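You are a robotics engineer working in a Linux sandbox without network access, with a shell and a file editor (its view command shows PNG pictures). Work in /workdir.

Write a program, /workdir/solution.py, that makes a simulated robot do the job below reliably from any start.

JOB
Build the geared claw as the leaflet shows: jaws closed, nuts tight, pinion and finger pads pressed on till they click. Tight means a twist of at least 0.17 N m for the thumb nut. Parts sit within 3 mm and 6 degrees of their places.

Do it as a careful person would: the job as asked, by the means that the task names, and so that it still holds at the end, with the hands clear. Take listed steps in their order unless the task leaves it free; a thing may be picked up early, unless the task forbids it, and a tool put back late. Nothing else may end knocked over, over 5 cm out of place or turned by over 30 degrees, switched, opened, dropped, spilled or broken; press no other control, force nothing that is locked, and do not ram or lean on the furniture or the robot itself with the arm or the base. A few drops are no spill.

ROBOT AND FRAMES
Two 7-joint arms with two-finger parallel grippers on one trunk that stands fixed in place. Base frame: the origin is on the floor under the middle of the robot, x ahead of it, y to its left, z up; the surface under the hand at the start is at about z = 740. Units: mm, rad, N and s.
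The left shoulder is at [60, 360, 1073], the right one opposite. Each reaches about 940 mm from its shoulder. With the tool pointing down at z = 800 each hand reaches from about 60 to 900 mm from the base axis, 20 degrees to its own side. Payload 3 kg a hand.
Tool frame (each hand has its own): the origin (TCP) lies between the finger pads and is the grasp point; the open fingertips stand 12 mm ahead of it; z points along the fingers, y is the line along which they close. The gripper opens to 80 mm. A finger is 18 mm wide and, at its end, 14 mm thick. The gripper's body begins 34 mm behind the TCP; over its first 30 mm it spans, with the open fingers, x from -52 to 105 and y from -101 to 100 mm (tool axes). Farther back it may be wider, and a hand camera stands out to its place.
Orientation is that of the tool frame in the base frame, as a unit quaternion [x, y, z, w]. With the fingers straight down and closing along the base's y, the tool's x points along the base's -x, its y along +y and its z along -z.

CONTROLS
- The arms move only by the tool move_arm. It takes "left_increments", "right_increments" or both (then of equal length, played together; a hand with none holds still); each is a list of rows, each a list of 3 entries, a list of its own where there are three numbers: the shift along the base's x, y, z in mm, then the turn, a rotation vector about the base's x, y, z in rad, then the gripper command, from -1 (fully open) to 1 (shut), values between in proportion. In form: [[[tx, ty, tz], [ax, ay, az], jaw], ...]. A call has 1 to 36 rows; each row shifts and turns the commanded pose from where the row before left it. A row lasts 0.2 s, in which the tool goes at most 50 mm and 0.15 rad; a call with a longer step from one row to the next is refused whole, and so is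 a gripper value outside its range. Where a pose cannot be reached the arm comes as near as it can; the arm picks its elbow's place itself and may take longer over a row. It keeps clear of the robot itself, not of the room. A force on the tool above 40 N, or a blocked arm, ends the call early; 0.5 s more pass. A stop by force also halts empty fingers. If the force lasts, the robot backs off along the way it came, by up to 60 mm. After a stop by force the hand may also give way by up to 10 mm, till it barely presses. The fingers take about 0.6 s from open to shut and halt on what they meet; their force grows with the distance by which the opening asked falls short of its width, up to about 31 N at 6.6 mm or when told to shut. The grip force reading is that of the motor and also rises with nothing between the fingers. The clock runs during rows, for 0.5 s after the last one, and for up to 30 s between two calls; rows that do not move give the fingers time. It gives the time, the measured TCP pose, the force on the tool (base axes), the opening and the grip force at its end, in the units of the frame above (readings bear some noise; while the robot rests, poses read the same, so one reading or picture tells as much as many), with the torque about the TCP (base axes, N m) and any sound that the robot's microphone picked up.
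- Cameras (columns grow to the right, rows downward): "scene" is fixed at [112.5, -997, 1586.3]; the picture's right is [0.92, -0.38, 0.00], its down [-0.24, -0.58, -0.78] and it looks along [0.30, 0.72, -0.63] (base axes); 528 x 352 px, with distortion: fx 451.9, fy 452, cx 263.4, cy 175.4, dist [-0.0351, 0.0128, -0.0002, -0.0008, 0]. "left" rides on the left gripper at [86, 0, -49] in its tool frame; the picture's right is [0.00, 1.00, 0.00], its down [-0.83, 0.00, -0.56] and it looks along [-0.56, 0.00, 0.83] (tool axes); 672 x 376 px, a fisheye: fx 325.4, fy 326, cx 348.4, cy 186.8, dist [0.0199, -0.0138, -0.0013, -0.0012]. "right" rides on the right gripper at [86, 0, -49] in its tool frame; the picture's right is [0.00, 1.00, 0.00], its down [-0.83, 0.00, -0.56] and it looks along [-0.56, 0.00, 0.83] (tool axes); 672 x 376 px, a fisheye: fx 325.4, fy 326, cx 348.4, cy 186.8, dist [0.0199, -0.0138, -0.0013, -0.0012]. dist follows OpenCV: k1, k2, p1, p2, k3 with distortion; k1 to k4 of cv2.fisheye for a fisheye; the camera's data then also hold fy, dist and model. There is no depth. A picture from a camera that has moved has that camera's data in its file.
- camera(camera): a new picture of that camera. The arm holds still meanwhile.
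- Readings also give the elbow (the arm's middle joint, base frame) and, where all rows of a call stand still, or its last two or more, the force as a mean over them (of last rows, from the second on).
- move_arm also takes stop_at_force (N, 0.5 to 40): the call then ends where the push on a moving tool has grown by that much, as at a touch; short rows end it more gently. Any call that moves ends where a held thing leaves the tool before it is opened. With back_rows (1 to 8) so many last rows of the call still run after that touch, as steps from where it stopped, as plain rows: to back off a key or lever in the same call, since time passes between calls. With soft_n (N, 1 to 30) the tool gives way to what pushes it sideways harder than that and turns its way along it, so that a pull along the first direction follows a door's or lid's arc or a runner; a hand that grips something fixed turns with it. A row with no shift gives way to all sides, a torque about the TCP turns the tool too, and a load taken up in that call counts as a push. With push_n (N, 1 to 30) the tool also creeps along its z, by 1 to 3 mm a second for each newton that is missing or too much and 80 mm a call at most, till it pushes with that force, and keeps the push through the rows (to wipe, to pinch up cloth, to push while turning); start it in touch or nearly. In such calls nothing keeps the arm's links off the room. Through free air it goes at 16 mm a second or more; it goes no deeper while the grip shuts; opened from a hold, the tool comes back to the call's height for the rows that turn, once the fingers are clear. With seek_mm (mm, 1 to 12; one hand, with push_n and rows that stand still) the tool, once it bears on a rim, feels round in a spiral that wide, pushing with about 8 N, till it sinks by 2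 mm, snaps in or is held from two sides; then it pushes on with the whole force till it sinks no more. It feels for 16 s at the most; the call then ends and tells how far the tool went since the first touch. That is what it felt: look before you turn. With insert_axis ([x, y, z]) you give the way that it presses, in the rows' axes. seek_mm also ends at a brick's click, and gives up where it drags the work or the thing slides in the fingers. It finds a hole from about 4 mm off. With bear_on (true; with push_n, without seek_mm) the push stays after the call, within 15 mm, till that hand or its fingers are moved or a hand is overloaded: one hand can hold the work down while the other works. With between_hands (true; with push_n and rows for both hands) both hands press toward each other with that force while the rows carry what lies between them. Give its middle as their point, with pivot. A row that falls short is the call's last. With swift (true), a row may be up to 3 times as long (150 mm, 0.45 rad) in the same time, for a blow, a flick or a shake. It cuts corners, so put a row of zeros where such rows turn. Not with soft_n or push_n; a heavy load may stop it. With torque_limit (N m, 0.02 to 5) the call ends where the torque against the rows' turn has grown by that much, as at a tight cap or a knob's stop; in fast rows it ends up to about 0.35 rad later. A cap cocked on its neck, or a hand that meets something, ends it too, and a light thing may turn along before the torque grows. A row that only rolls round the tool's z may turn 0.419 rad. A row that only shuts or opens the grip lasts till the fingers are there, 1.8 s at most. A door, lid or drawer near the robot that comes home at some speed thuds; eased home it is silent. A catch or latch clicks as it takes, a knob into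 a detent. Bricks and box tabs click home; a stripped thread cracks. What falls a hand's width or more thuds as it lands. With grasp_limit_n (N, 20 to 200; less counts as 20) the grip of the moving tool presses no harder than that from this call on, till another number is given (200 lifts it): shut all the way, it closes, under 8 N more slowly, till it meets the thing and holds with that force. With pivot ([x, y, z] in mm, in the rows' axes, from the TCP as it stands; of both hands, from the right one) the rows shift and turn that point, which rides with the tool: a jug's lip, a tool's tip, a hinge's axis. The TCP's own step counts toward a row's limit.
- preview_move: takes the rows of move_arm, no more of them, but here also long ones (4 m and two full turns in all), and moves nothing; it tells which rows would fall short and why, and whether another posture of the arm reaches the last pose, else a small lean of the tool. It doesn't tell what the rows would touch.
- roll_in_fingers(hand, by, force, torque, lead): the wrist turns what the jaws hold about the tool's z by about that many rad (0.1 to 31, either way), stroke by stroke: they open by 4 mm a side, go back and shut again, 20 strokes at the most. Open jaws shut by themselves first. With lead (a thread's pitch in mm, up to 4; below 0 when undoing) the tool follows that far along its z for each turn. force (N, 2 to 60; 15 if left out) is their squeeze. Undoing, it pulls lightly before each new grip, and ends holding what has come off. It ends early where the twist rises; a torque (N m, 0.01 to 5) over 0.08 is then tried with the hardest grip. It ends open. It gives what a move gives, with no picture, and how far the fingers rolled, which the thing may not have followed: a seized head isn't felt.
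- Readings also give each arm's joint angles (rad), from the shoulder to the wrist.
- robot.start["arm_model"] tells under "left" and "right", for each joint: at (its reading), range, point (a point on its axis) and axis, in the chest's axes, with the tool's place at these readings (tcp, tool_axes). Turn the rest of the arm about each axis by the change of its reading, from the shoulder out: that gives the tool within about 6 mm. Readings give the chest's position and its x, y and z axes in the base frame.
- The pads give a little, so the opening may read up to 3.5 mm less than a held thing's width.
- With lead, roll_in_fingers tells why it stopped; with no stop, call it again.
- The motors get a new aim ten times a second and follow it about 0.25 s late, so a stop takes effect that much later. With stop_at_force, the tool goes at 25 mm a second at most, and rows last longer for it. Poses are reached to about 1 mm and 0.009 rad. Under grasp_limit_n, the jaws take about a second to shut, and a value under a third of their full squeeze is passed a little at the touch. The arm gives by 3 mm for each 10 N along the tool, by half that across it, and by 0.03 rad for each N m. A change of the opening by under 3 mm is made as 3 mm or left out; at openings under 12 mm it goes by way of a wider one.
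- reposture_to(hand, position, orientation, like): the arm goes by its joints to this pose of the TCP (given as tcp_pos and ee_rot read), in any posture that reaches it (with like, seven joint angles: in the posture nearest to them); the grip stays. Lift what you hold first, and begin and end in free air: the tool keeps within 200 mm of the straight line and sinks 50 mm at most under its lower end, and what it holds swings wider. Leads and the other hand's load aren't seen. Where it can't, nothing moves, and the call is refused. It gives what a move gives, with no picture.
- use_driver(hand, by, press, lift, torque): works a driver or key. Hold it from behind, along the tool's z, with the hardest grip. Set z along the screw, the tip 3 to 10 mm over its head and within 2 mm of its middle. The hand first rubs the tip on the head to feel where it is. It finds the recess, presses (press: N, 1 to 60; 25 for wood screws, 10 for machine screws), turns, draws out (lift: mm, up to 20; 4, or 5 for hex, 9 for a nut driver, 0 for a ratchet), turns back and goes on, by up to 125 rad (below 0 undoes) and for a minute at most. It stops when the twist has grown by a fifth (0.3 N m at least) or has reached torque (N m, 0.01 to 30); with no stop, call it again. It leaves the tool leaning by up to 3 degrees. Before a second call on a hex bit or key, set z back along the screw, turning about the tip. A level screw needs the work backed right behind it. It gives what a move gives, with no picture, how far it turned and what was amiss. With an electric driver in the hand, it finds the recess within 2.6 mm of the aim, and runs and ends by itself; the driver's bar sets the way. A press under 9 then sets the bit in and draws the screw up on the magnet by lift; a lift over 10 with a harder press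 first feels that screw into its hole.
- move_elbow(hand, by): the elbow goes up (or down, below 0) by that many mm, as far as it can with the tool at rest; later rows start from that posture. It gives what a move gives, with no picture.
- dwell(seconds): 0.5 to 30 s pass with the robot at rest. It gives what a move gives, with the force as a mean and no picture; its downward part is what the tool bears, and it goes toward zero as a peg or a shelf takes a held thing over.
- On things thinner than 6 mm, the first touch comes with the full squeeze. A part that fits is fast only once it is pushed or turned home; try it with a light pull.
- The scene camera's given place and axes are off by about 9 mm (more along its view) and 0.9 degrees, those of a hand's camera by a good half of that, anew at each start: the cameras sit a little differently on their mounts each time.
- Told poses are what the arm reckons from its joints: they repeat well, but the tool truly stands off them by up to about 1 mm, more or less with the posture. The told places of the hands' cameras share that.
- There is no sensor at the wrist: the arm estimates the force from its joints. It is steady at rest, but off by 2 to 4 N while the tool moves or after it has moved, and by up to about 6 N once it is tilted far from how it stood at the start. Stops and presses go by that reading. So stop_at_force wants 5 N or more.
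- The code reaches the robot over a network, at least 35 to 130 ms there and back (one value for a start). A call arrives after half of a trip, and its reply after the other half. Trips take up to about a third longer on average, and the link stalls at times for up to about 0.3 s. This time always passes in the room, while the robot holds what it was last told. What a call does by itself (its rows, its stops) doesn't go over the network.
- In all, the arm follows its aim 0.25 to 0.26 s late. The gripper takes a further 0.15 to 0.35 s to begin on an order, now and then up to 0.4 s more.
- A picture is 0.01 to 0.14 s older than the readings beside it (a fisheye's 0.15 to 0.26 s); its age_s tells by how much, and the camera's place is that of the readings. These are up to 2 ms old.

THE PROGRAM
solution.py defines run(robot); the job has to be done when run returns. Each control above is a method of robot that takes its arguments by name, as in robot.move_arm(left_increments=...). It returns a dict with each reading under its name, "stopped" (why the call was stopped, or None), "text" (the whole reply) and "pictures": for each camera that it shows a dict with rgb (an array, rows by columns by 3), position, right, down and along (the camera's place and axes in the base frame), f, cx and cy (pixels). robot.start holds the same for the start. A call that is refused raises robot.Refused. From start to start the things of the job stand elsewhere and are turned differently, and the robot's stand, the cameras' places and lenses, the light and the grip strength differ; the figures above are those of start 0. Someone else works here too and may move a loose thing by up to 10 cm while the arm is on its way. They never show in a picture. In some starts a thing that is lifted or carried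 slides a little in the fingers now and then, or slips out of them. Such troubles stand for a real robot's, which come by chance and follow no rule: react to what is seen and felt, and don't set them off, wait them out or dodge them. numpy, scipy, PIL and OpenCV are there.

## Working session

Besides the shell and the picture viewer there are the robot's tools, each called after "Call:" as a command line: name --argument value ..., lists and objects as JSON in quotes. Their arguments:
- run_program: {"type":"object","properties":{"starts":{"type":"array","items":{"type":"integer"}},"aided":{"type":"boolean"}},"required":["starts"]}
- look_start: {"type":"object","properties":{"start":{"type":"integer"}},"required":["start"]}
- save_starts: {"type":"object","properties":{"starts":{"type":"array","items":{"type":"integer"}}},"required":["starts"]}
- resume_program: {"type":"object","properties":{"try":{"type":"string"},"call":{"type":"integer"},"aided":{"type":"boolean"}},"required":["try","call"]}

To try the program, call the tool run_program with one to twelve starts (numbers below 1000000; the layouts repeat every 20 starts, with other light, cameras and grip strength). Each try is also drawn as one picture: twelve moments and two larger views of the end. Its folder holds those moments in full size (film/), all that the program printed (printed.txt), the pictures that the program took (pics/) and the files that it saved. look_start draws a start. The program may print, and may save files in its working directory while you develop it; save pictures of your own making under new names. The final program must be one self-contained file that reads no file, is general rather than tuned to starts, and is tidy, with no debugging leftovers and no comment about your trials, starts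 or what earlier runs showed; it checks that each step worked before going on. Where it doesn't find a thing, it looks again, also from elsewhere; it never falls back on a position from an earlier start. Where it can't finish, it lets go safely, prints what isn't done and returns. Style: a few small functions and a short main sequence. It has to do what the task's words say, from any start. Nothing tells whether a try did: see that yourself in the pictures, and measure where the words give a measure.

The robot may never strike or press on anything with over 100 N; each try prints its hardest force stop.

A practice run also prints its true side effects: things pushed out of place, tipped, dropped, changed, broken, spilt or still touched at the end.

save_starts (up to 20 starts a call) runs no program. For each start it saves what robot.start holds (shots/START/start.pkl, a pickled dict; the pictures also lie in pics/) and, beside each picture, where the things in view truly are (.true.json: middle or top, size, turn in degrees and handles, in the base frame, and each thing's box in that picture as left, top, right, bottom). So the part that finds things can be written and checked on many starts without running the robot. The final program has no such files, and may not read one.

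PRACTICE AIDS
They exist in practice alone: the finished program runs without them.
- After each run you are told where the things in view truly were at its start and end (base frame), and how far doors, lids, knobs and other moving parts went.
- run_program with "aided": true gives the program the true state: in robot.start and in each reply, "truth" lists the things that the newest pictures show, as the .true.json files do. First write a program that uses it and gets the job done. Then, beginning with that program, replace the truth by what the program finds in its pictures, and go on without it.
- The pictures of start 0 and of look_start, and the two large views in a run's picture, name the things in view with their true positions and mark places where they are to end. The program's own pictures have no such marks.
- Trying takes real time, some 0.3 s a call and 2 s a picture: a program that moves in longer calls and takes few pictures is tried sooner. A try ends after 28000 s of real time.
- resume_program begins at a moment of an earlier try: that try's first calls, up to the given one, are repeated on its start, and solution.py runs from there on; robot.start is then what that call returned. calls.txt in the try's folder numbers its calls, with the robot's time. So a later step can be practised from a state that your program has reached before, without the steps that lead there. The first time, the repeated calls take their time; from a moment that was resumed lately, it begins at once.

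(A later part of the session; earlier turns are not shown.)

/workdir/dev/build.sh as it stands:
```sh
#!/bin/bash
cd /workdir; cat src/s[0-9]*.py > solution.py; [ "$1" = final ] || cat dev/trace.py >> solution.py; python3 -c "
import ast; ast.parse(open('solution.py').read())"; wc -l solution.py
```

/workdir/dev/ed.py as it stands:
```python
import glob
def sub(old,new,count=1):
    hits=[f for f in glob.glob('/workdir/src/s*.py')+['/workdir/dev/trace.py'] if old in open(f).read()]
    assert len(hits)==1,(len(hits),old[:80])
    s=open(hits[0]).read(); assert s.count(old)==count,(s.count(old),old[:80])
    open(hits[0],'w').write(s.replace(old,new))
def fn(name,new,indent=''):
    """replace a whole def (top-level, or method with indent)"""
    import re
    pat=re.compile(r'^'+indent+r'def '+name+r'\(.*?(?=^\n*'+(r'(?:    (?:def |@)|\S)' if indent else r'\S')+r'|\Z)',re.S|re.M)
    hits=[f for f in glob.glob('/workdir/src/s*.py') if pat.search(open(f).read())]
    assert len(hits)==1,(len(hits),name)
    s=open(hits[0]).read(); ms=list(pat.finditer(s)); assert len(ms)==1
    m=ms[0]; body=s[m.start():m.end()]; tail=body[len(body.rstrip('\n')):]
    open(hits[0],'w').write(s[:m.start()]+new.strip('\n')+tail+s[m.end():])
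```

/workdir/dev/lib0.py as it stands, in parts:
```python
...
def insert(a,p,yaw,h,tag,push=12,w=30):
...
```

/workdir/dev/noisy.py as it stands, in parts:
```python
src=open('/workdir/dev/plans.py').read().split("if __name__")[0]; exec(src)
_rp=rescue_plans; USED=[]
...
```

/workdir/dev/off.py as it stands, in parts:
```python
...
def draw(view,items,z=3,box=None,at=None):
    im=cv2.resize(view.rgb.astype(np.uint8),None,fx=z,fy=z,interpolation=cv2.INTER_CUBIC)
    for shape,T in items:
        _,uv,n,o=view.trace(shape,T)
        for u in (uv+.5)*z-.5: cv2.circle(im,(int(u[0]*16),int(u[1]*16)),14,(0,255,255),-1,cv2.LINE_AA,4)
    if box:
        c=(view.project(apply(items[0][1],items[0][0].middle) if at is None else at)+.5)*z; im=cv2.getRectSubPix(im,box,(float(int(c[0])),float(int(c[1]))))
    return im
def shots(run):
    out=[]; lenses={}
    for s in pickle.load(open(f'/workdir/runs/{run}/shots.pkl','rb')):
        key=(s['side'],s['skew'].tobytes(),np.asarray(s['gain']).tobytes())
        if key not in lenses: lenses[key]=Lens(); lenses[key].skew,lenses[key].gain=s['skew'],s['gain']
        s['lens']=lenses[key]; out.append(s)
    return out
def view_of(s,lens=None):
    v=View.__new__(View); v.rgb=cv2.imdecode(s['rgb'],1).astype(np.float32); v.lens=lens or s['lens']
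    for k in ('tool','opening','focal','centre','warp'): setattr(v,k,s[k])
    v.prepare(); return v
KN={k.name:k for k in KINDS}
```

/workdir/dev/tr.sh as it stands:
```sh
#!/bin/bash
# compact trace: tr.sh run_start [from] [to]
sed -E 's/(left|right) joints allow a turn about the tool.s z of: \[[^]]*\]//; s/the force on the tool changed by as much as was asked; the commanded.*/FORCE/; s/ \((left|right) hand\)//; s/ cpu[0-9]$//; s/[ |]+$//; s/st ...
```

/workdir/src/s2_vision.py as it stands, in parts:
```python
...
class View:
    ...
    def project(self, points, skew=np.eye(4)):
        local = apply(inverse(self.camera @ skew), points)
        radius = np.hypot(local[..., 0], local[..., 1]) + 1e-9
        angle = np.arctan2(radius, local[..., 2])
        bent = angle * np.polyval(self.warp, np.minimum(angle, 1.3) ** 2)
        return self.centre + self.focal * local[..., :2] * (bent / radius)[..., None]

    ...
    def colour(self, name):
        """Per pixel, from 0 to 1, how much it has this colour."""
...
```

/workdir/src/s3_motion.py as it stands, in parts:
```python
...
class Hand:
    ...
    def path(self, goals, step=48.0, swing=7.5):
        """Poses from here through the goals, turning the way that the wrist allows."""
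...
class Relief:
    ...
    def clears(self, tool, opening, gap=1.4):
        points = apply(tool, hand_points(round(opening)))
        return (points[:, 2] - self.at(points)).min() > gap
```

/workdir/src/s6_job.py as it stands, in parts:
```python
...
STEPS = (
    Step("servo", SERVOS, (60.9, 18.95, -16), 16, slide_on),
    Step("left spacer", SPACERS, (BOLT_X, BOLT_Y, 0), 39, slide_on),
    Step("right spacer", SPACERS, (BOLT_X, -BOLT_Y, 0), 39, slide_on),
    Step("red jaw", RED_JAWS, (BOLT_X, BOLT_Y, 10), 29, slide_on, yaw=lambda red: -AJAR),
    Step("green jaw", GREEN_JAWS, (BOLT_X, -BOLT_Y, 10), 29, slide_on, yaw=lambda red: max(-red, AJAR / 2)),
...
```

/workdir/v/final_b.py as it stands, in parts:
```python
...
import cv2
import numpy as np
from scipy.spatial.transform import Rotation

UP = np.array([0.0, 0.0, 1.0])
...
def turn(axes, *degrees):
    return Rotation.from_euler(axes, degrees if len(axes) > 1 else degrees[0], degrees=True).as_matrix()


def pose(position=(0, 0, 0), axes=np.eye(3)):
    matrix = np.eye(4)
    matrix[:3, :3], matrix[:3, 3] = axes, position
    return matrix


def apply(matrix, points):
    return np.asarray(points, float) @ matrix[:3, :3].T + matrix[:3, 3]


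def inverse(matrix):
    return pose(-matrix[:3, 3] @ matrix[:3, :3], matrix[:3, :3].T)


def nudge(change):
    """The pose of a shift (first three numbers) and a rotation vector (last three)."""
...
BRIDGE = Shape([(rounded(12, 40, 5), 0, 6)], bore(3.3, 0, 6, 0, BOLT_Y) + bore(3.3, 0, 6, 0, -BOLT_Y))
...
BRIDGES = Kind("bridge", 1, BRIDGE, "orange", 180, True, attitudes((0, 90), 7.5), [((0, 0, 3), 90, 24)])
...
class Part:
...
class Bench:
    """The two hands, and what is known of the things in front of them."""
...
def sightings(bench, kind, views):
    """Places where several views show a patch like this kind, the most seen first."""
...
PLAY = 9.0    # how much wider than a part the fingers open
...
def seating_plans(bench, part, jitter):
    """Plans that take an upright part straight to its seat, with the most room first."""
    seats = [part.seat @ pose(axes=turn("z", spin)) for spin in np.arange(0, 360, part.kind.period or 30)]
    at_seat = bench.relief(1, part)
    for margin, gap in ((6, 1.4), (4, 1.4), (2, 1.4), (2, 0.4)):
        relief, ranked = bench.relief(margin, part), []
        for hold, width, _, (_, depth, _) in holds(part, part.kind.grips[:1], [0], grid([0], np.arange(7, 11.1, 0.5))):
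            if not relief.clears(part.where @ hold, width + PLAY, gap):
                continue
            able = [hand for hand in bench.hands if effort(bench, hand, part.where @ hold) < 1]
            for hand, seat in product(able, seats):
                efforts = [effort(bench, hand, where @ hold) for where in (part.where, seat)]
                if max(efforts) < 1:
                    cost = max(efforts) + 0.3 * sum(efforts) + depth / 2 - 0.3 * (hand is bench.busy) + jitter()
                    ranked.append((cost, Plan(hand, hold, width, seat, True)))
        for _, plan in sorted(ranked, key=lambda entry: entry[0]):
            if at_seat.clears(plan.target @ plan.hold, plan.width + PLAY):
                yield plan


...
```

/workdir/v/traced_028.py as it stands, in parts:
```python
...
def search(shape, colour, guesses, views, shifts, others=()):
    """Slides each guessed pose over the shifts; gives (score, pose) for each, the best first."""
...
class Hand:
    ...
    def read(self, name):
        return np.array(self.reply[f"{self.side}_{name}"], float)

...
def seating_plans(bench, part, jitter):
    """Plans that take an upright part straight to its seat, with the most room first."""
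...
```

```bash
cd /workdir; cat > /tmp/e.py <<'E'
import sys; sys.path.insert(0,'/workdir/dev')
from ed import *
sub('''def inverse(matrix):
    return pose(-matrix[:3, 3] @ matrix[:3, :3], matrix[:3, :3].T)


''','')
sub('''import numpy as np
from scipy''','''import numpy as np
from numpy.linalg import inv as inverse
from scipy''')
sub('''    at_seat = bench.relief(1, part)
    for margin, gap in ((6, 1.4), (4, 1.4), (2, 1.4), (2, 0.4)):
        relief, ranked = bench.relief(margin, part), []
''','''    for margin, seat_margin, gap in ((6, 2, 1.4), (4, 2, 1.4), (2, 2, 1.4), (4, 1, 1.4), (2, 1, 1.4), (2, 1, 0.4)):
        relief, at_seat, ranked = bench.relief(margin, part), bench.relief(seat_margin, part), []
''')
sub('''            if at_seat.clears(plan.target @ plan.hold, plan.width + PLAY):''','''            if all(at_seat.clears(plan.target @ plan.hold, plan.width + play) for play in (0, PLAY)):''')
E
python3 /tmp/e.py; cat dev/noisy.py; cat dev/plans.py | head -50
```

```text
src=open('/workdir/dev/plans.py').read().split("if __name__")[0]; exec(src)
_rp=rescue_plans; USED=[]
def rescue_plans(*a):
    for p in _rp(*a): USED.append(1); yield p
for seed in map(int,sys.argv[1:]):
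  for s in range(20):
    rng=np.random.default_rng(seed*100+s)
    b=bench_of(s); o=''; t0=time.time()
    b.leaflet=pose(rng.uniform(-1,1,3)*[4,8,0])@b.leaflet; b.leaflet[:3,:3]=turn('z',rng.uniform(-1.5,1.5))@b.leaflet[:3,:3]
    for p in b.parts:
        c=pose(p.middle); w=rng.uniform(-1,1,6)*[1.2,1.2,1.5,0,0,0]
        if 7<lean(p.where)<173: w[3:]=rng.uniform(-4,4,3)
        p.where=c@nudge(w)@inverse(c)@p.where
    for step in STEPS:
        seat=seat_of(b,step)
        if not b.loose(step.kind): o+=' ?'; b.parts.append(Part(step.kind,seat)); b.mounted[step.name]=b.parts[-1]; continue
        part=min(b.loose(step.kind), key=lambda part: np.linalg.norm(part.middle - seat[:3, 3])); oo=''
        for k in range(5):
            USED.clear()
            try: part.seat=seat; p=make_plan(b,part,k//3)
            except Trouble: oo+='FAIL'; break
            b.busy=p.hand; g=min((apply(inverse(p.hold),gr[0]) for gr in part.kind.grips),key=np.linalg.norm)
            oo+=p.hand.side[0].upper() if p.seats else f"{'RESCUE'*bool(USED)}{p.hand.side[0]}(l{lean(part.where):.0f},t{angles_of(part.where@p.hold)[1]:.0f},x{g[0]:.0f},z{g[2]:.0f}>l{lean(p.target):.0f})"
            part.where=p.target
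            if p.seats: break
            if lean(p.target)<56: part.where=plainest(part.kind,resting(part.kind.shape,np.r_[part.middle[:2],754],turn('z',heading(p.target[:,0]))))
        else: oo+='ENDLESS'
        if len(oo)>1: o+=' '+step.kind.name[:3]+':'+oo
        part.where=seat; b.mounted[step.name]=part
    print(seed,s,o,round(time.time()-t0),flush=True)
exec(open('/workdir/dev/off.py').read())
import json
K={'micro servo':SERVOS,'nylon spacer':SPACERS,'thumb nut':NUTS,'finger pad':PADS,'white pinion':PINIONS,'bridge plate':BRIDGES,'red jaw':RED_JAWS,'green jaw':GREEN_JAWS}
class R: start={}
TIP,LAY=pickle.load(open('/workdir/dev/tipped.pkl','rb'))
verified=lambda *a:True
def bench_of(s):
    T={}
    for f in glob.glob(f'/workdir/shots/{s}/pics/*.true.json'):
        j=json.load(open(f)); j=j if isinstance(j,list) else j.get('things',j)
        for t in j: T[t['name'],tuple(t['centre'])]=t
    b=Bench(R); T=LAY.get(s) or list(T.values())
    c=[t for t in T if t['name']=='claw base'][0]['centre']; b.base=b.board=pose([c[0],c[1],778])
    lf=([t for t in T if 'leaflet' in t['name']]+[dict(yaw=-90,centre=[c[0]+290,c[1],873])])[0]; ax=turn('z',lf['yaw']+90)@turn('y',27)
    b.leaflet=pose(np.array(lf['centre'])+[-30,0,0]-ax@[0,0,148],ax)
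    for t in T:
        if t['name'] in K:
            k=K[t['name']]; ax=turn('z',t['yaw']+90)@turn('y',t['tilt'])
            b.parts.append(Part(k,TIP.get((s,t['name'],tuple(t['centre'])),plainest(k,pose(np.array(t['centre'])-ax@k.shape.middle,ax)))))
    return b
if __name__=='__main__':
  for s in map(int,sys.argv[1:]):
    b=bench_of(s); o=''; t0=time.time()
    for step in STEPS:
        seat=seat_of(b,step)
        if not b.loose(step.kind): o+=' ?'; b.parts.append(Part(step.kind,seat)); b.mounted[step.name]=b.parts[-1]; continue
        part=min(b.loose(step.kind), key=lambda part: np.linalg.norm(part.middle - seat[:3, 3])); o+=' '+step.kind.name[:3]+':'
        for k in range(5):
            try: part.seat=seat; p=make_plan(b,part,k//3)
            except Trouble: o+='FAIL'; break
            e=max(effort(b,p.hand,part.where@p.hold),effort(b,p.hand,p.target@p.hold)); b.busy=p.hand
            o+=p.hand.side[0].upper() if p.seats else f"{p.hand.side[0]}(l{lean(part.where):.0f},t{angles_of(part.where@p.hold)[1]:.0f}>{angles_of(p.target@p.hold)[1]:.0f},l{lean(p.target):.0f})"
            if e>.9: o+='!'
            part.where=p.target
            if p.seats: break
            if lean(p.target)<50: part.where=plainest(part.kind,resting(part.kind.shape,np.r_[part.middle[:2],754],turn('z',heading(p.target[:,0]))))
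        part.where=seat; b.mounted[step.name]=part
    print(s,o,round(time.time()-t0))
```

```bash
cd /workdir; nproc; (python3 dev/noisy.py 1 > /tmp/n1.txt 2>&1 &  python3 dev/noisy.py 2 > /tmp/n2.txt 2>&1; wait); cut -c1-170 /tmp/n1.txt; grep -c "FAIL\|ENDLESS\|RESCUE" /tmp/n2.txt; tail -2 /tmp/n2.txt; grep -n "inverse(" src/*.py | wc -l; grep -n "inverse(" src/*.py | grep -v "inverse(\(self\.\|bench\.\|hand\.\|part\.\|view\.\|plan\.\)\?[a-z_.]*\(\[[01]\]\)\?\(\.seat\)\?)" | cut -c1-150
```

```text
2
1 0  ser:l(l0,t-0,x0,z4>l0)L 11
1 1  8
1 2  thu:r(l56,t-4,x4,z6>l30)R 11
1 3  ser:l(l0,t10,x1,z-3>l0)L thu:l(l88,t48,x-0,z10>l6)L thu:r(l46,t-5,x-4,z6>l6)R 12
1 4  ser:l(l0,t-0,x-0,z-3>l0)L thu:r(l180,t50,x-8,z10>l96)r(l96,t51,x0,z6>l20)R 17
1 5  fin:r(l0,t5,x0,z10>l0)R 9
1 6  ser:r(l0,t-0,x-0,z-3>l0)R thu:l(l0,t-0,x-4,z8>l0)L 10
1 7  8
1 8  thu:l(l42,t-12,x-4,z6>l0)L 7
1 9  thu:l(l89,t-11,x0,z8>l90)r(l90,t45,x0,z6>l20)R 10
1 10  thu:r(l180,t-10,x0,z10>l180)l(l180,t50,x-8,z10>l96)l(l96,t51,x-0,z6>l20)L 14
1 11  spa:l(l88,t-3,x0,z8>l40)L 8
1 12  thu:l(l91,t51,x0,z8>l6)R 8
1 13  ser:r(l0,t-0,x-0,z-1>l0)R 5
1 14  spa:r(l60,t20,x8,z8>l6)R thu:r(l180,t-0,x0,z10>l180)l(l180,t50,x-8,z10>l96)l(l96,t51,x0,z6>l20)L 14
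1 15  6
1 16  8
1 17  7
1 18  thu:r(l62,t-18,x0,z12>l7)R 11
1 19  thu:r(l93,t48,x0,z10>l12)R 9
0
2 18  thu:r(l61,t-1,x-8,z4>l10)R 11
2 19  thu:r(l93,t53,x-0,z10>l6)R 7
23
src/s2_vision.py:53:        local = apply(inverse(self.camera @ skew), points)
```

```bash
cd /workdir; python3 - <<'E' > /tmp/old_noisy.py
import re
s=open('/workdir/v/traced_028.py').read()
f=re.search(r'^def seating_plans.*?(?=^def )',s,re.S|re.M)[0]
n=open('/workdir/dev/noisy.py').read().replace("_rp=rescue_plans",f+"\n_rp=rescue_plans")
print(n)
E
(python3 /tmp/old_noisy.py 1 > /tmp/o1.txt 2>&1 &  python3 /tmp/old_noisy.py 2 > /tmp/o2.txt 2>&1; wait); for k in 1 2; do diff <(sed -E 's/ [0-9]+$//; s/\([^)]*\)/()/g; s/[RL]( |$)/X\1/g' /tmp/o$k.txt) <(sed -E 's/ [0-9]+$//; s/\([^)]*\)/()/g; s/[RL]( |$)/X\1/g' /tmp/n$k.txt); done
```

```text
(no output)
```

```bash
cd /workdir; dev/build.sh
```

```text
1659 solution.py
```

Call:
run_program --starts '[165,166,167,168,169,171,174,178,179,172]' --aided true

```text
start 165: the program ran to its end; ended at 1792 s after 481 calls; force stops 0; side effects: none; picture: runs/030_start165/film.png
truly, at the start (base frame, mm): micro servo middle [740.0, 90.0, 770.0], turned -90.0 degrees; bridge plate middle [555.0, -240.0, 765.0], turned -90.0 degrees; red jaw middle [696.0, 170.0, 771.0], turned -90.0 degrees; nylon spacer middle [457.0, 19.0, 745.0], turned -56.0 degrees; green jaw middle [696.0, -210.0, 771.0], turned -90.0 degrees; nylon spacer middle [457.0, -46.0, 745.0], turned -96.0 degrees; white pinion middle [699.0, -121.0, 764.0], turned 128.0 degrees; thumb nut middle [482.0, -107.0, 760.0], turned -48.0 degrees; finger pad middle [777.0, -6.0, 761.0], turned 80.0 degrees; thumb nut middle [502.0, -163.0, 760.0], turned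 69.0 degrees; finger pad middle [703.0, 95.0, 761.0], turned 71.0 degrees; claw base middle [670.0, -20.0, 786.0], turned -90.0 degrees; claw project board middle [640.0, -20.0, 751.0], turned -90.0 degrees
truly, at the end (base frame, mm): bridge plate middle [689.0, -20.0, 801.0], turned -90.0 degrees; red jaw middle [656.0, 4.0, 798.0], turned -91.0 degrees; green jaw middle [656.0, -44.0, 798.0], turned -91.0 degrees; nylon spacer middle [690.0, -44.0, 783.0], turned -65.0 degrees; white pinion middle [732.0, 4.0, 798.0], turned -114.0 degrees; thumb nut middle [689.0, 4.0, 811.0], turned -71.0 degrees; finger pad middle [604.0, -28.0, 805.0], turned -48.0 degrees; thumb nut middle [690.0, -44.0, 811.0], turned 112.0 degrees; finger pad middle [604.0, -10.0, 805.0], turned 77.0 degrees
servo: it has slipped out of the fingers
green jaw: it does not sit right
right thumb nut: the thumb nut has moved
The claw is built.

start 166: the program ran to its end; ended at 1285 s after 362 calls; force stops 0; side effects: none; picture: runs/030_start166/film.png
truly, at the start (base frame, mm): micro servo middle [580.0, -164.0, 770.0], turned 73.0 degrees; bridge plate middle [355.0, -340.0, 765.0], turned -90.0 degrees; red jaw middle [496.0, 70.0, 771.0], turned -90.0 degrees; nylon spacer middle [576.0, 130.0, 759.0], turned -168.0 degrees; green jaw middle [496.0, -310.0, 771.0], turned -90.0 degrees; nylon spacer middle [405.0, 165.0, 759.0], turned 0.0 degrees; white pinion middle [334.0, -183.0, 764.0], turned 153.0 degrees; thumb nut middle [268.0, -66.0, 746.0], turned 159.0 degrees; finger pad middle [444.0, -15.0, 761.0], turned -5.0 degrees; thumb nut middle [425.0, -246.0, 760.0], turned -103.0 degrees; finger pad middle [536.0, -5.0, 761.0], turned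 -73.0 degrees; claw base middle [470.0, -120.0, 786.0], turned -90.0 degrees; claw project board middle [440.0, -120.0, 751.0], turned -90.0 degrees; geared claw leaflet middle [762.0, -167.0, 873.0], turned -92.0 degrees
truly, at the end (base frame, mm): bridge plate middle [489.0, -120.0, 801.0], turned -90.0 degrees; red jaw middle [455.0, -96.0, 798.0], turned -89.0 degrees; green jaw middle [455.0, -144.0, 798.0], turned -90.0 degrees; white pinion middle [531.0, -96.0, 798.0], turned -91.0 degrees; thumb nut middle [489.0, -144.0, 811.0], turned 162.0 degrees; finger pad middle [403.0, -112.0, 805.0], turned -8.0 degrees; thumb nut middle [489.0, -96.0, 811.0], turned -75.0 degrees; finger pad middle [403.0, -129.0, 805.0], turned -73.0 degrees
The claw is built.

start 167: the program ran to its end; ended at 1207 s after 336 calls; force stops 0; side effects: none; picture: runs/030_start167/film.png
truly, at the start (base frame, mm): micro servo middle [584.0, 46.0, 770.0], turned -26.0 degrees; bridge plate middle [355.0, -290.0, 765.0], turned -90.0 degrees; red jaw middle [496.0, 120.0, 771.0], turned -90.0 degrees; nylon spacer middle [315.0, 101.0, 759.0], turned -82.0 degrees; green jaw middle [496.0, -260.0, 771.0], turned -90.0 degrees; nylon spacer middle [290.0, -59.0, 759.0], turned -28.0 degrees; white pinion middle [540.0, -180.0, 764.0], turned -90.0 degrees; thumb nut middle [347.0, -183.0, 760.0], turned 68.0 degrees; finger pad middle [576.0, -34.0, 761.0], turned -107.0 degrees; thumb nut middle [330.0, 59.0, 760.0], turned -140.0 degrees; finger pad middle [427.0, 28.0, 761.0], turned -162.0 degrees; claw base middle [470.0, -70.0, 786.0], turned -90.0 degrees; claw project board middle [440.0, -70.0, 751.0], turned -90.0 degrees; purple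 t-shirt middle [918.0, -400.0, 1085.0], its own corners (two of the hem, then the upper outer ends) [[969.0, -411.0, 1052.0], [963.0, -374.0, 1051.0], [891.0, -341.0, 1051.0], [924.0, -512.0, 1057.0]], the middle of its top edge [869.0, -413.0, 1051.0], 17% lying open; geared claw leaflet middle [774.0, -45.0, 873.0], turned -83.0 degrees
truly, at the end (base frame, mm): micro servo middle [532.0, -50.0, 778.0], turned -89.0 degrees; bridge plate middle [489.0, -69.0, 801.0], turned -89.0 degrees; red jaw middle [455.0, -47.0, 798.0], turned -89.0 degrees; nylon spacer middle [489.0, -94.0, 783.0], turned -80.0 degrees; green jaw middle [455.0, -94.0, 798.0], turned -90.0 degrees; white pinion middle [531.0, -45.0, 798.0], turned -121.0 degrees; thumb nut middle [489.0, -94.0, 811.0], turned 72.0 degrees; finger pad middle [403.0, -79.0, 805.0], turned 164.0 degrees; thumb nut middle [489.0, -46.0, 811.0], turned -163.0 degrees; finger pad middle [403.0, -63.0, 805.0], turned -162.0 degrees
The claw is built.

start 168: the program ran to its end; ended at 1395 s after 401 calls; force stops 0; side effects: none; picture: runs/030_start168/film.png
truly, at the start (base frame, mm): micro servo middle [479.0, 133.0, 770.0], turned -138.0 degrees; bridge plate middle [405.0, -190.0, 765.0], turned -90.0 degrees; red jaw middle [546.0, 220.0, 771.0], turned -90.0 degrees; nylon spacer middle [680.0, 168.0, 745.0], turned -163.0 degrees; green jaw middle [546.0, -160.0, 771.0], turned -90.0 degrees; nylon spacer middle [552.0, 288.0, 759.0], turned 176.0 degrees; white pinion middle [590.0, -80.0, 764.0], turned -90.0 degrees; thumb nut middle [644.0, 55.0, 760.0], turned 129.0 degrees; finger pad middle [625.0, -24.0, 761.0], turned -26.0 degrees; thumb nut middle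 [321.0, 3.0, 750.0], turned -67.0 degrees; finger pad middle [453.0, 179.0, 761.0], turned 96.0 degrees; claw base middle [520.0, 30.0, 786.0], turned -90.0 degrees; claw project board middle [490.0, 30.0, 751.0], turned -90.0 degrees; geared claw leaflet middle [823.0, -22.0, 873.0], turned -100.0 degrees; orange t-shirt middle [962.0, 451.0, 1085.0], its own corners (two of the hem, then the upper outer ends) [[935.0, 493.0, 1051.0], [972.0, 454.0, 1051.0], [938.0, 342.0, 1051.0], [928.0, 420.0, 1051.0]], the middle of its top edge [947.0, 429.0, 1120.0], 16% lying open
truly, at the end (base frame, mm): micro servo middle [582.0, 48.0, 778.0], turned -91.0 degrees; bridge plate middle [539.0, 30.0, 801.0], turned -90.0 degrees; red jaw middle [506.0, 54.0, 798.0], turned -90.0 degrees; green jaw middle [505.0, 7.0, 798.0], turned -91.0 degrees; white pinion middle [582.0, 53.0, 798.0], turned -149.0 degrees; thumb nut middle [540.0, 54.0, 811.0], turned 56.0 degrees; finger pad middle [453.0, 22.0, 805.0], turned -115.0 degrees; thumb nut middle [539.0, 6.0, 811.0], turned -61.0 degrees; finger pad middle [454.0, 40.0, 805.0], turned 8.0 degrees
right thumb nut: it has slipped out of the fingers
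The claw is built.

start 169: the program ran to its end; ended at 1402 s after 398 calls; force stops 0; side effects: none; picture: runs/030_start169/film.png
truly, at the start (base frame, mm): micro servo middle [551.0, 128.0, 770.0], turned 159.0 degrees; bridge plate middle [355.0, -190.0, 765.0], turned -90.0 degrees; red jaw middle [496.0, 220.0, 771.0], turned -90.0 degrees; nylon spacer middle [261.0, 138.0, 745.0], turned -46.0 degrees; green jaw middle [496.0, -160.0, 771.0], turned -90.0 degrees; nylon spacer middle [305.0, 105.0, 759.0], turned -86.0 degrees; white pinion middle [325.0, -6.0, 764.0], turned 158.0 degrees; thumb nut middle [345.0, -94.0, 760.0], turned 49.0 degrees; finger pad middle [408.0, 174.0, 761.0], turned -129.0 degrees; thumb nut middle [614.0, 132.0, 752.0], turned 86.0 degrees; finger pad middle [492.0, 129.0, 761.0], turned 59.0 degrees; geared claw leaflet middle [739.0, 30.0, 873.0], turned -90.0 degrees; purple t-shirt middle [918.0, -300.0, 1085.0], its own corners (two of the hem, then the upper outer ends) [[969.0, -311.0, 1052.0], [963.0, -274.0, 1051.0], [891.0, -241.0, 1051.0], [924.0, -412.0, 1057.0]], the middle of its top edge [869.0, -313.0, 1051.0], 17% lying open; claw base middle [470.0, 30.0, 786.0], turned -90.0 degrees; claw project board middle [440.0, 30.0, 751.0], turned -90.0 degrees; orange t-shirt middle [912.0, 451.0, 1085.0], its own corners (two of the hem, then the upper outer ends) [[885.0, 493.0, 1051.0], [922.0, 454.0, 1051.0], [888.0, 342.0, 1051.0], [878.0, 420.0, 1051.0]], the middle of its top edge [897.0, 429.0, 1120.0], 16% lying open
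truly, at the end (base frame, mm): micro servo middle [532.0, 48.0, 778.0], turned -90.0 degrees; bridge plate middle [489.0, 29.0, 801.0], turned -90.0 degrees; red jaw middle [455.0, 53.0, 798.0], turned -89.0 degrees; green jaw middle [456.0, 5.0, 798.0], turned -90.0 degrees; nylon spacer middle [489.0, 54.0, 783.0], turned -85.0 degrees; white pinion middle [532.0, 53.0, 798.0], turned -61.0 degrees; thumb nut middle [489.0, 6.0, 811.0], turned 25.0 degrees; finger pad middle [404.0, 20.0, 805.0], turned -99.0 degrees; thumb nut middle [489.0, 54.0, 811.0], turned -135.0 degrees; finger pad middle [403.0, 37.0, 805.0], turned 59.0 degrees
The claw is built.

start 171: the program ran to its end; ended at 1567 s after 459 calls; force stops 0; side effects: none; picture: runs/030_start171/film.png
truly, at the start (base frame, mm): micro servo middle [670.0, 17.0, 770.0], turned 175.0 degrees; bridge plate middle [455.0, -290.0, 765.0], turned -90.0 degrees; red jaw middle [596.0, 120.0, 771.0], turned -90.0 degrees; nylon spacer middle [716.0, 147.0, 750.0], turned -85.0 degrees; green jaw middle [596.0, -260.0, 771.0], turned -90.0 degrees; nylon spacer middle [507.0, 214.0, 759.0], turned -145.0 degrees; white pinion middle [640.0, -180.0, 764.0], turned -90.0 degrees; thumb nut middle [498.0, -249.0, 760.0], turned 46.0 degrees; finger pad middle [681.0, -104.0, 761.0], turned 139.0 degrees; thumb nut middle [417.0, -88.0, 760.0], turned -152.0 degrees; finger pad middle [520.0, 49.0, 761.0], turned -156.0 degrees; claw base middle [570.0, -70.0, 786.0], turned -90.0 degrees; claw project board middle [540.0, -70.0, 751.0], turned -90.0 degrees
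truly, at the end (base frame, mm): micro servo middle [632.0, -51.0, 778.0], turned -90.0 degrees; bridge plate middle [548.0, -141.0, 780.0], turned -88.0 degrees; red jaw middle [555.0, -47.0, 798.0], turned -89.0 degrees; green jaw middle [555.0, -94.0, 798.0], turned -90.0 degrees; white pinion middle [640.0, -180.0, 764.0], turned -90.0 degrees; thumb nut middle [498.0, -249.0, 760.0], turned 46.0 degrees; finger pad middle [681.0, -104.0, 761.0], turned 139.0 degrees; thumb nut middle [417.0, -88.0, 760.0], turned -152.0 degrees; finger pad middle [520.0, 49.0, 761.0], turned -156.0 degrees
bridge: it has slipped out of the fingers
bridge: the bridge is not where it was
bridge: the bridge is not where it was
bridge: the bridge is not where it was
bridge: the bridge is not where it was
bridge: the bridge is not where it was
bridge: the bridge is not where it was
bridge: the bridge is not where it was
Not finished: the bridge could not be fitted. Not fitted: bridge, left thumb nut, right thumb nut, pinion, red finger pad, green finger pad.

start 174: the program ran to its end; ended at 1555 s after 430 calls; force stops 0; side effects: none; picture: runs/030_start174/film.png
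truly, at the start (base frame, mm): micro servo middle [401.0, 125.0, 770.0], turned -170.0 degrees; bridge plate middle [355.0, -240.0, 765.0], turned -90.0 degrees; red jaw middle [496.0, 170.0, 771.0], turned -90.0 degrees; nylon spacer middle [405.0, 181.0, 759.0], turned -142.0 degrees; green jaw middle [496.0, -210.0, 771.0], turned -90.0 degrees; nylon spacer middle [292.0, 298.0, 752.0], turned 149.0 degrees; white pinion middle [511.0, -115.0, 764.0], turned -98.0 degrees; thumb nut middle [629.0, -170.0, 746.0], turned 112.0 degrees; finger pad middle [396.0, 92.0, 761.0], turned -134.0 degrees; thumb nut middle [313.0, -86.0, 760.0], turned -79.0 degrees; finger pad middle [504.0, 74.0, 761.0], turned 125.0 degrees; claw base middle [470.0, -20.0, 786.0], turned -90.0 degrees; claw project board middle [440.0, -20.0, 751.0], turned -90.0 degrees; geared claw leaflet middle [765.0, -74.0, 873.0], turned -94.0 degrees; orange t-shirt middle [912.0, 401.0, 1085.0], its own corners (two of the hem, then the upper outer ends) [[885.0, 443.0, 1051.0], [922.0, 404.0, 1051.0], [888.0, 292.0, 1051.0], [878.0, 370.0, 1051.0]], the middle of its top edge [897.0, 379.0, 1120.0], 16% lying open
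truly, at the end (base frame, mm): micro servo middle [532.0, 0.0, 778.0], turned -90.0 degrees; bridge plate middle [489.0, -20.0, 801.0], turned -90.0 degrees; red jaw middle [456.0, 5.0, 798.0], turned -90.0 degrees; green jaw middle [456.0, -43.0, 798.0], turned -90.0 degrees; white pinion middle [532.0, 5.0, 798.0], turned -119.0 degrees; thumb nut middle [490.0, -43.0, 811.0], turned -10.0 degrees; finger pad middle [404.0, -10.0, 805.0], turned -134.0 degrees; thumb nut middle [489.0, 5.0, 811.0], turned -71.0 degrees; finger pad middle [404.0, -29.0, 805.0], turned 96.0 degrees
The claw is built.

start 178: the program ran to its end; ended at 1237 s after 348 calls; force stops 0; side effects: none; picture: runs/030_start178/film.png
truly, at the start (base frame, mm): micro servo middle [536.0, 155.0, 770.0], turned -157.0 degrees; bridge plate middle [405.0, -190.0, 765.0], turned -90.0 degrees; red jaw middle [546.0, 220.0, 771.0], turned -90.0 degrees; nylon spacer middle [624.0, 275.0, 759.0], turned 126.0 degrees; green jaw middle [546.0, -160.0, 771.0], turned -90.0 degrees; nylon spacer middle [402.0, 150.0, 759.0], turned 154.0 degrees; white pinion middle [590.0, -80.0, 764.0], turned -90.0 degrees; thumb nut middle [321.0, 162.0, 751.0], turned 64.0 degrees; finger pad middle [488.0, 141.0, 761.0], turned 164.0 degrees; thumb nut middle [339.0, -234.0, 760.0], turned -20.0 degrees; finger pad middle [631.0, 96.0, 761.0], turned -3.0 degrees; claw base middle [520.0, 30.0, 786.0], turned -90.0 degrees; claw project board middle [490.0, 30.0, 751.0], turned -90.0 degrees; geared claw leaflet middle [829.0, 44.0, 873.0], turned -78.0 degrees
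truly, at the end (base frame, mm): micro servo middle [581.0, 49.0, 778.0], turned -90.0 degrees; bridge plate middle [538.0, 30.0, 801.0], turned -90.0 degrees; red jaw middle [505.0, 53.0, 798.0], turned -90.0 degrees; green jaw middle [504.0, 6.0, 798.0], turned -90.0 degrees; white pinion middle [581.0, 54.0, 798.0], turned -150.0 degrees; thumb nut middle [538.0, 53.0, 811.0], turned -171.0 degrees; finger pad middle [452.0, 39.0, 805.0], turned 164.0 degrees; thumb nut middle [538.0, 5.0, 811.0], turned 46.0 degrees; finger pad middle [452.0, 21.0, 805.0], turned -95.0 degrees
The claw is built.

start 179: the program ran to its end; ended at 1478 s after 433 calls; force stops 0; side effects: none; picture: runs/030_start179/film.png
truly, at the start (base frame, mm): micro servo middle [509.0, 79.0, 770.0], turned -153.0 degrees; bridge plate middle [355.0, -240.0, 765.0], turned -90.0 degrees; red jaw middle [496.0, 170.0, 771.0], turned -90.0 degrees; nylon spacer middle [265.0, 192.0, 745.0], turned 1.0 degrees; green jaw middle [496.0, -210.0, 771.0], turned -90.0 degrees; nylon spacer middle [334.0, 240.0, 759.0], turned -12.0 degrees; white pinion middle [497.0, -111.0, 764.0], turned -89.0 degrees; thumb nut middle [266.0, 38.0, 752.0], turned -104.0 degrees; finger pad middle [582.0, 110.0, 761.0], turned -63.0 degrees; thumb nut middle [289.0, -109.0, 760.0], turned 129.0 degrees; finger pad middle [450.0, 115.0, 761.0], turned 131.0 degrees; claw base middle [470.0, -20.0, 786.0], turned -90.0 degrees; geared claw leaflet middle [755.0, -64.0, 873.0], turned -80.0 degrees; claw project board middle [440.0, -20.0, 751.0], turned -90.0 degrees; orange t-shirt middle [912.0, 401.0, 1085.0], its own corners (two of the hem, then the upper outer ends)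 [[885.0, 443.0, 1051.0], [922.0, 404.0, 1051.0], [888.0, 292.0, 1051.0], [878.0, 370.0, 1051.0]], the middle of its top edge [897.0, 379.0, 1120.0], 16% lying open
truly, at the end (base frame, mm): micro servo middle [532.0, -1.0, 778.0], turned -91.0 degrees; bridge plate middle [489.0, -21.0, 801.0], turned -90.0 degrees; red jaw middle [456.0, 4.0, 798.0], turned -90.0 degrees; green jaw middle [455.0, -44.0, 798.0], turned -91.0 degrees; white pinion middle [532.0, 4.0, 798.0], turned -121.0 degrees; thumb nut middle [489.0, 4.0, 811.0], turned 180.0 degrees; finger pad middle [404.0, -28.0, 805.0], turned -121.0 degrees; thumb nut middle [489.0, -44.0, 811.0], turned 131.0 degrees; finger pad middle [404.0, -11.0, 805.0], turned 159.0 degrees
green jaw: it has slipped out of the fingers
bridge: it has slipped out of the fingers
The claw is built.

start 172: the program ran to its end; ended at 1289 s after 376 calls; force stops 0; side effects: none; picture: runs/030_start172/film.png
truly, at the start (base frame, mm): micro servo middle [562.0, 46.0, 770.0], turned 58.0 degrees; bridge plate middle [405.0, -290.0, 765.0], turned -90.0 degrees; red jaw middle [546.0, 120.0, 771.0], turned -90.0 degrees; nylon spacer middle [458.0, 168.0, 759.0], turned 65.0 degrees; green jaw middle [546.0, -260.0, 771.0], turned -90.0 degrees; nylon spacer middle [538.0, 231.0, 759.0], turned 171.0 degrees; white pinion middle [378.0, -94.0, 764.0], turned 101.0 degrees; thumb nut middle [317.0, -292.0, 752.0], turned -89.0 degrees; finger pad middle [510.0, 45.0, 761.0], turned 90.0 degrees; thumb nut middle [594.0, -323.0, 760.0], turned -85.0 degrees; finger pad middle [619.0, 65.0, 761.0], turned -101.0 degrees; claw base middle [520.0, -70.0, 786.0], turned -90.0 degrees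; claw project board middle [490.0, -70.0, 751.0], turned -90.0 degrees; geared claw leaflet middle [801.0, -124.0, 873.0], turned -96.0 degrees
truly, at the end (base frame, mm): micro servo middle [582.0, -50.0, 778.0], turned -90.0 degrees; bridge plate middle [539.0, -69.0, 801.0], turned -90.0 degrees; red jaw middle [506.0, -46.0, 798.0], turned -89.0 degrees; nylon spacer middle [539.0, -46.0, 783.0], turned -23.0 degrees; green jaw middle [505.0, -94.0, 798.0], turned -90.0 degrees; white pinion middle [582.0, -45.0, 798.0], turned 92.0 degrees; thumb nut middle [539.0, -94.0, 811.0], turned 72.0 degrees; finger pad middle [454.0, -61.0, 805.0], turned 90.0 degrees; thumb nut middle [539.0, -46.0, 811.0], turned -80.0 degrees; finger pad middle [453.0, -79.0, 805.0], turned -63.0 degrees
green finger pad: the finger pad has moved
The claw is built.
```

```bash
cd /workdir; W=150 dev/tr.sh 030_start171 | awk '/===== bridge 0/,/XXX/' | cut -c1-150 | sed -E 's/pin\([^)]*\) //; s/ thu\(.*//' ; cat > /tmp/t.py <<'E'
exec(open('/workdir/dev/off.py').read())
S=shots('030_start171')
ex=[s for s in S if s['tag']=='examine' and s['step']=='bridge'][2:10]
ims=[]
for s in ex:
    v=view_of(s); g=[w for n,w in s['parts'] if n=='bridge'][0]
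    ims.append(draw(v,[(BRIDGE,g)],z=2,box=(420,330)))
sheet(ims,4,'/workdir/v/a.png',[str(int(s['clock'])) for s in ex])
print([t for t in ex[0]['truth'] if 'bridge' in t['name']])
E
python3 /tmp/t.py
```

```text
[491] ===== bridge 0 call 188
[502] examine 2 views (455.0,-289.5,761.7|y179.9,l0.0) q0.80 fill1.00
[502] make_plan right seats=True pick(455.0,-289.5,775.7|[90. -0. 0.]) e0.66 place(588.8,-70.1,812.4|[90. -0. 0.]) e0.20 grip[-0. 0. 11.] lean>0
[513] reach_for refit [-0.07 -0.05 0.4 ]
[518] pick_up w22.8 held[-0.73 0. 14.77]
[520] #200 r {} [572.3,-98.6,865.9] F [0.6,0.7,-0.6] w 0.0 stopped in row 8: the held thing left the tool; the commanded pose is now the measured one
[520] TROUBLE it has slipped out of the fingers
[570] survey
[570] ===== bridge 1 call 223
[638] TROUBLE the bridge is not where it was
[698] survey
[698] ===== bridge 2 call 255
[778] TROUBLE the bridge is not where it was
[846] survey
[846] ===== bridge 3 call 288
[880] #290 reposture_to l {} [416.6,32.6,994.6] F [-2.8,-1.8,-1.0] w 79.8
[921] TROUBLE the bridge is not where it was
[980] survey
[980] ===== bridge 4 call 322
[1036] #329 reposture_to r {} [485.1,-78.5,927.8] F [1.0,0.3,-2.0] w 79.8
[1058] TROUBLE the bridge is not where it was
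[1120] survey
[1120] ===== bridge 5 call 356
[1191] TROUBLE the bridge is not where it was
[1253] survey
[1253] ===== bridge 6 call 388
[1318] #397 reposture_to r {} [710.9,-436.1,927.4] F [0.3,0.5,-1.1] w 79.8
[1328] TROUBLE the bridge is not where it was
[1388] survey
[1388] ===== bridge 7 call 423
[1463] TROUBLE the bridge is not where it was
[1530] survey
[1530] TROUBLE the bridge could not be fitted
[1567] cpu 1456.041018293 maxrss 286
[{'name': 'bridge plate', 'centre': [548.0, -141.0, 780.0], 'size': [80.0, 24.0, 6.0], 'yaw': -88.0, 'tilt': 36, 'foot_top_z': [754.0, 806.0]}]
```

View /workdir/v/a.png

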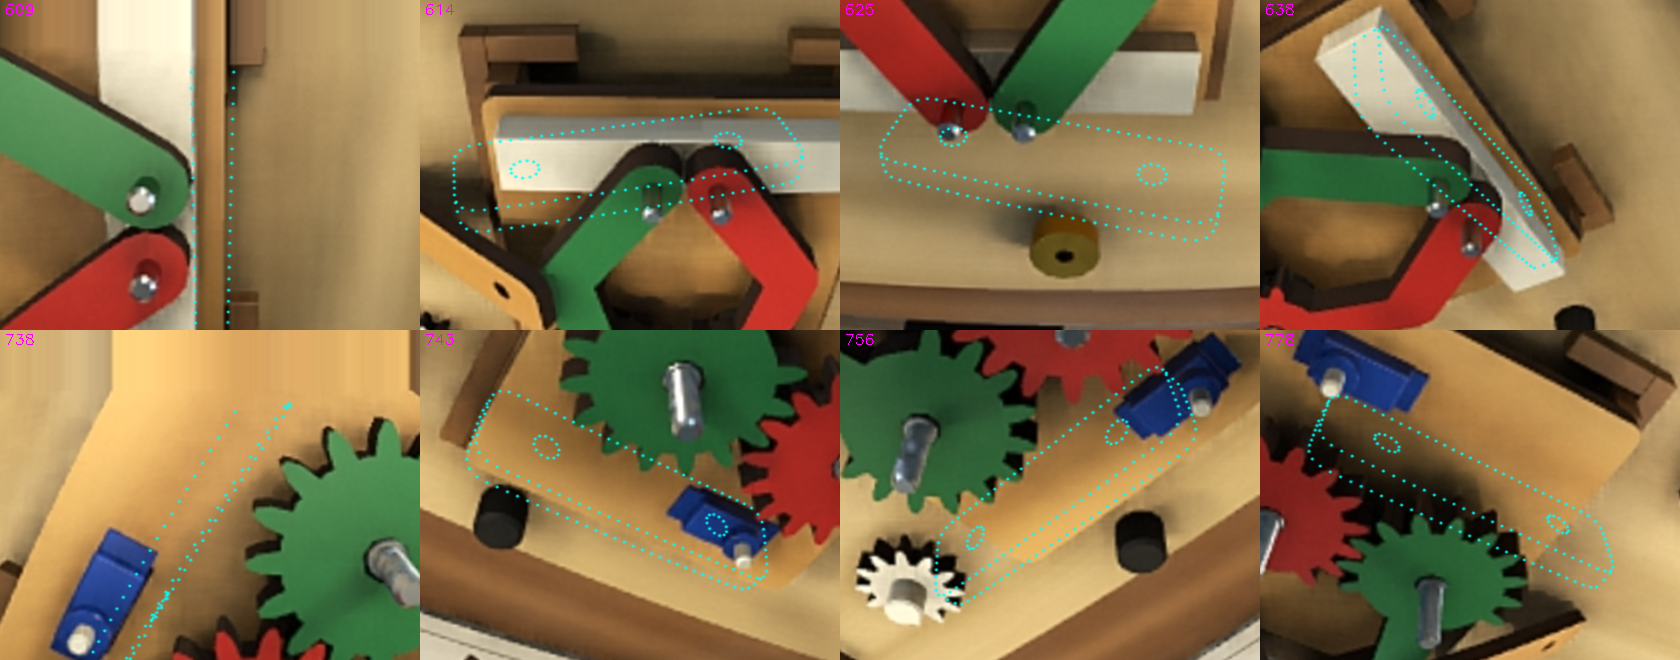

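```bash
cd /workdir; cat > /tmp/c171.py <<'E'
exec(open('/workdir/dev/off.py').read())
class R: start={}
def bench_at(s,mounted):
    b=Bench(R); b.base=b.board=s['base']; b.leaflet=pose([s['base'][0,3]+220,s['base'][1,3],740],turn('y',27))
    b.parts=[Part(KN[n],w) for n,w in s['parts'][:mounted]]; b.mounted={st.name:p for st,p in zip(STEPS,b.parts)}
    return b
S=shots('030_start171')
sv=[s for s in S if s['tag']=='look_from' and 520<s['clock']<575]
print(len(sv),[n for n,w in sv[0]['parts']])
V=[view_of(s) for s in sv]
b=bench_at(sv[0],0); b.parts=[Part(KN[n],w) for n,w in sv[0]['parts'] if np.linalg.norm(apply(w,KN[n].shape.middle)-b.base[:3,3])<70]; b.mounted={str(k):p for k,p in enumerate(b.parts)}
E
cat > /tmp/t.py <<'E'
exec(open('/tmp/c171.py').read())
print([p.round(0) for p in islice(sightings(b,BRIDGES,V),10)])
ims=[]
for v in V[:8]:
    c=v.project(np.array([560,-110,780.])); im=v.rgb.astype(np.uint8).copy(); m=v.colour('orange')>0.5
    im2=im.copy(); im2[m]=(255,0,255)
    ims.append(cv2.resize(np.vstack([cv2.getRectSubPix(x,(260,150),(float(c[0]),float(c[1]))) for x in (im,im2)]),None,fx=1.5,fy=1.5))
sheet(ims,4,'/workdir/v/a.png',[str(k) for k in range(8)])
E
python3 /tmp/t.py
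```

```text
10 ['red jaw', 'green jaw', 'servo', 'pinion', 'bridge', 'thumb nut', 'thumb nut', 'spacer', 'spacer', 'finger pad', 'finger pad']
[array([548., -69., 789.]), array([ 549., -137.,  786.]), array([619., -87., 795.]), array([640., -22., 774.]), array([ 504., -103.,  822.]), array([571., -15., 759.]), array([496., -70., 759.]), array([665., -33., 759.]), array([ 587., -267.,  759.]), array([ 497., -118.,  759.])]
```

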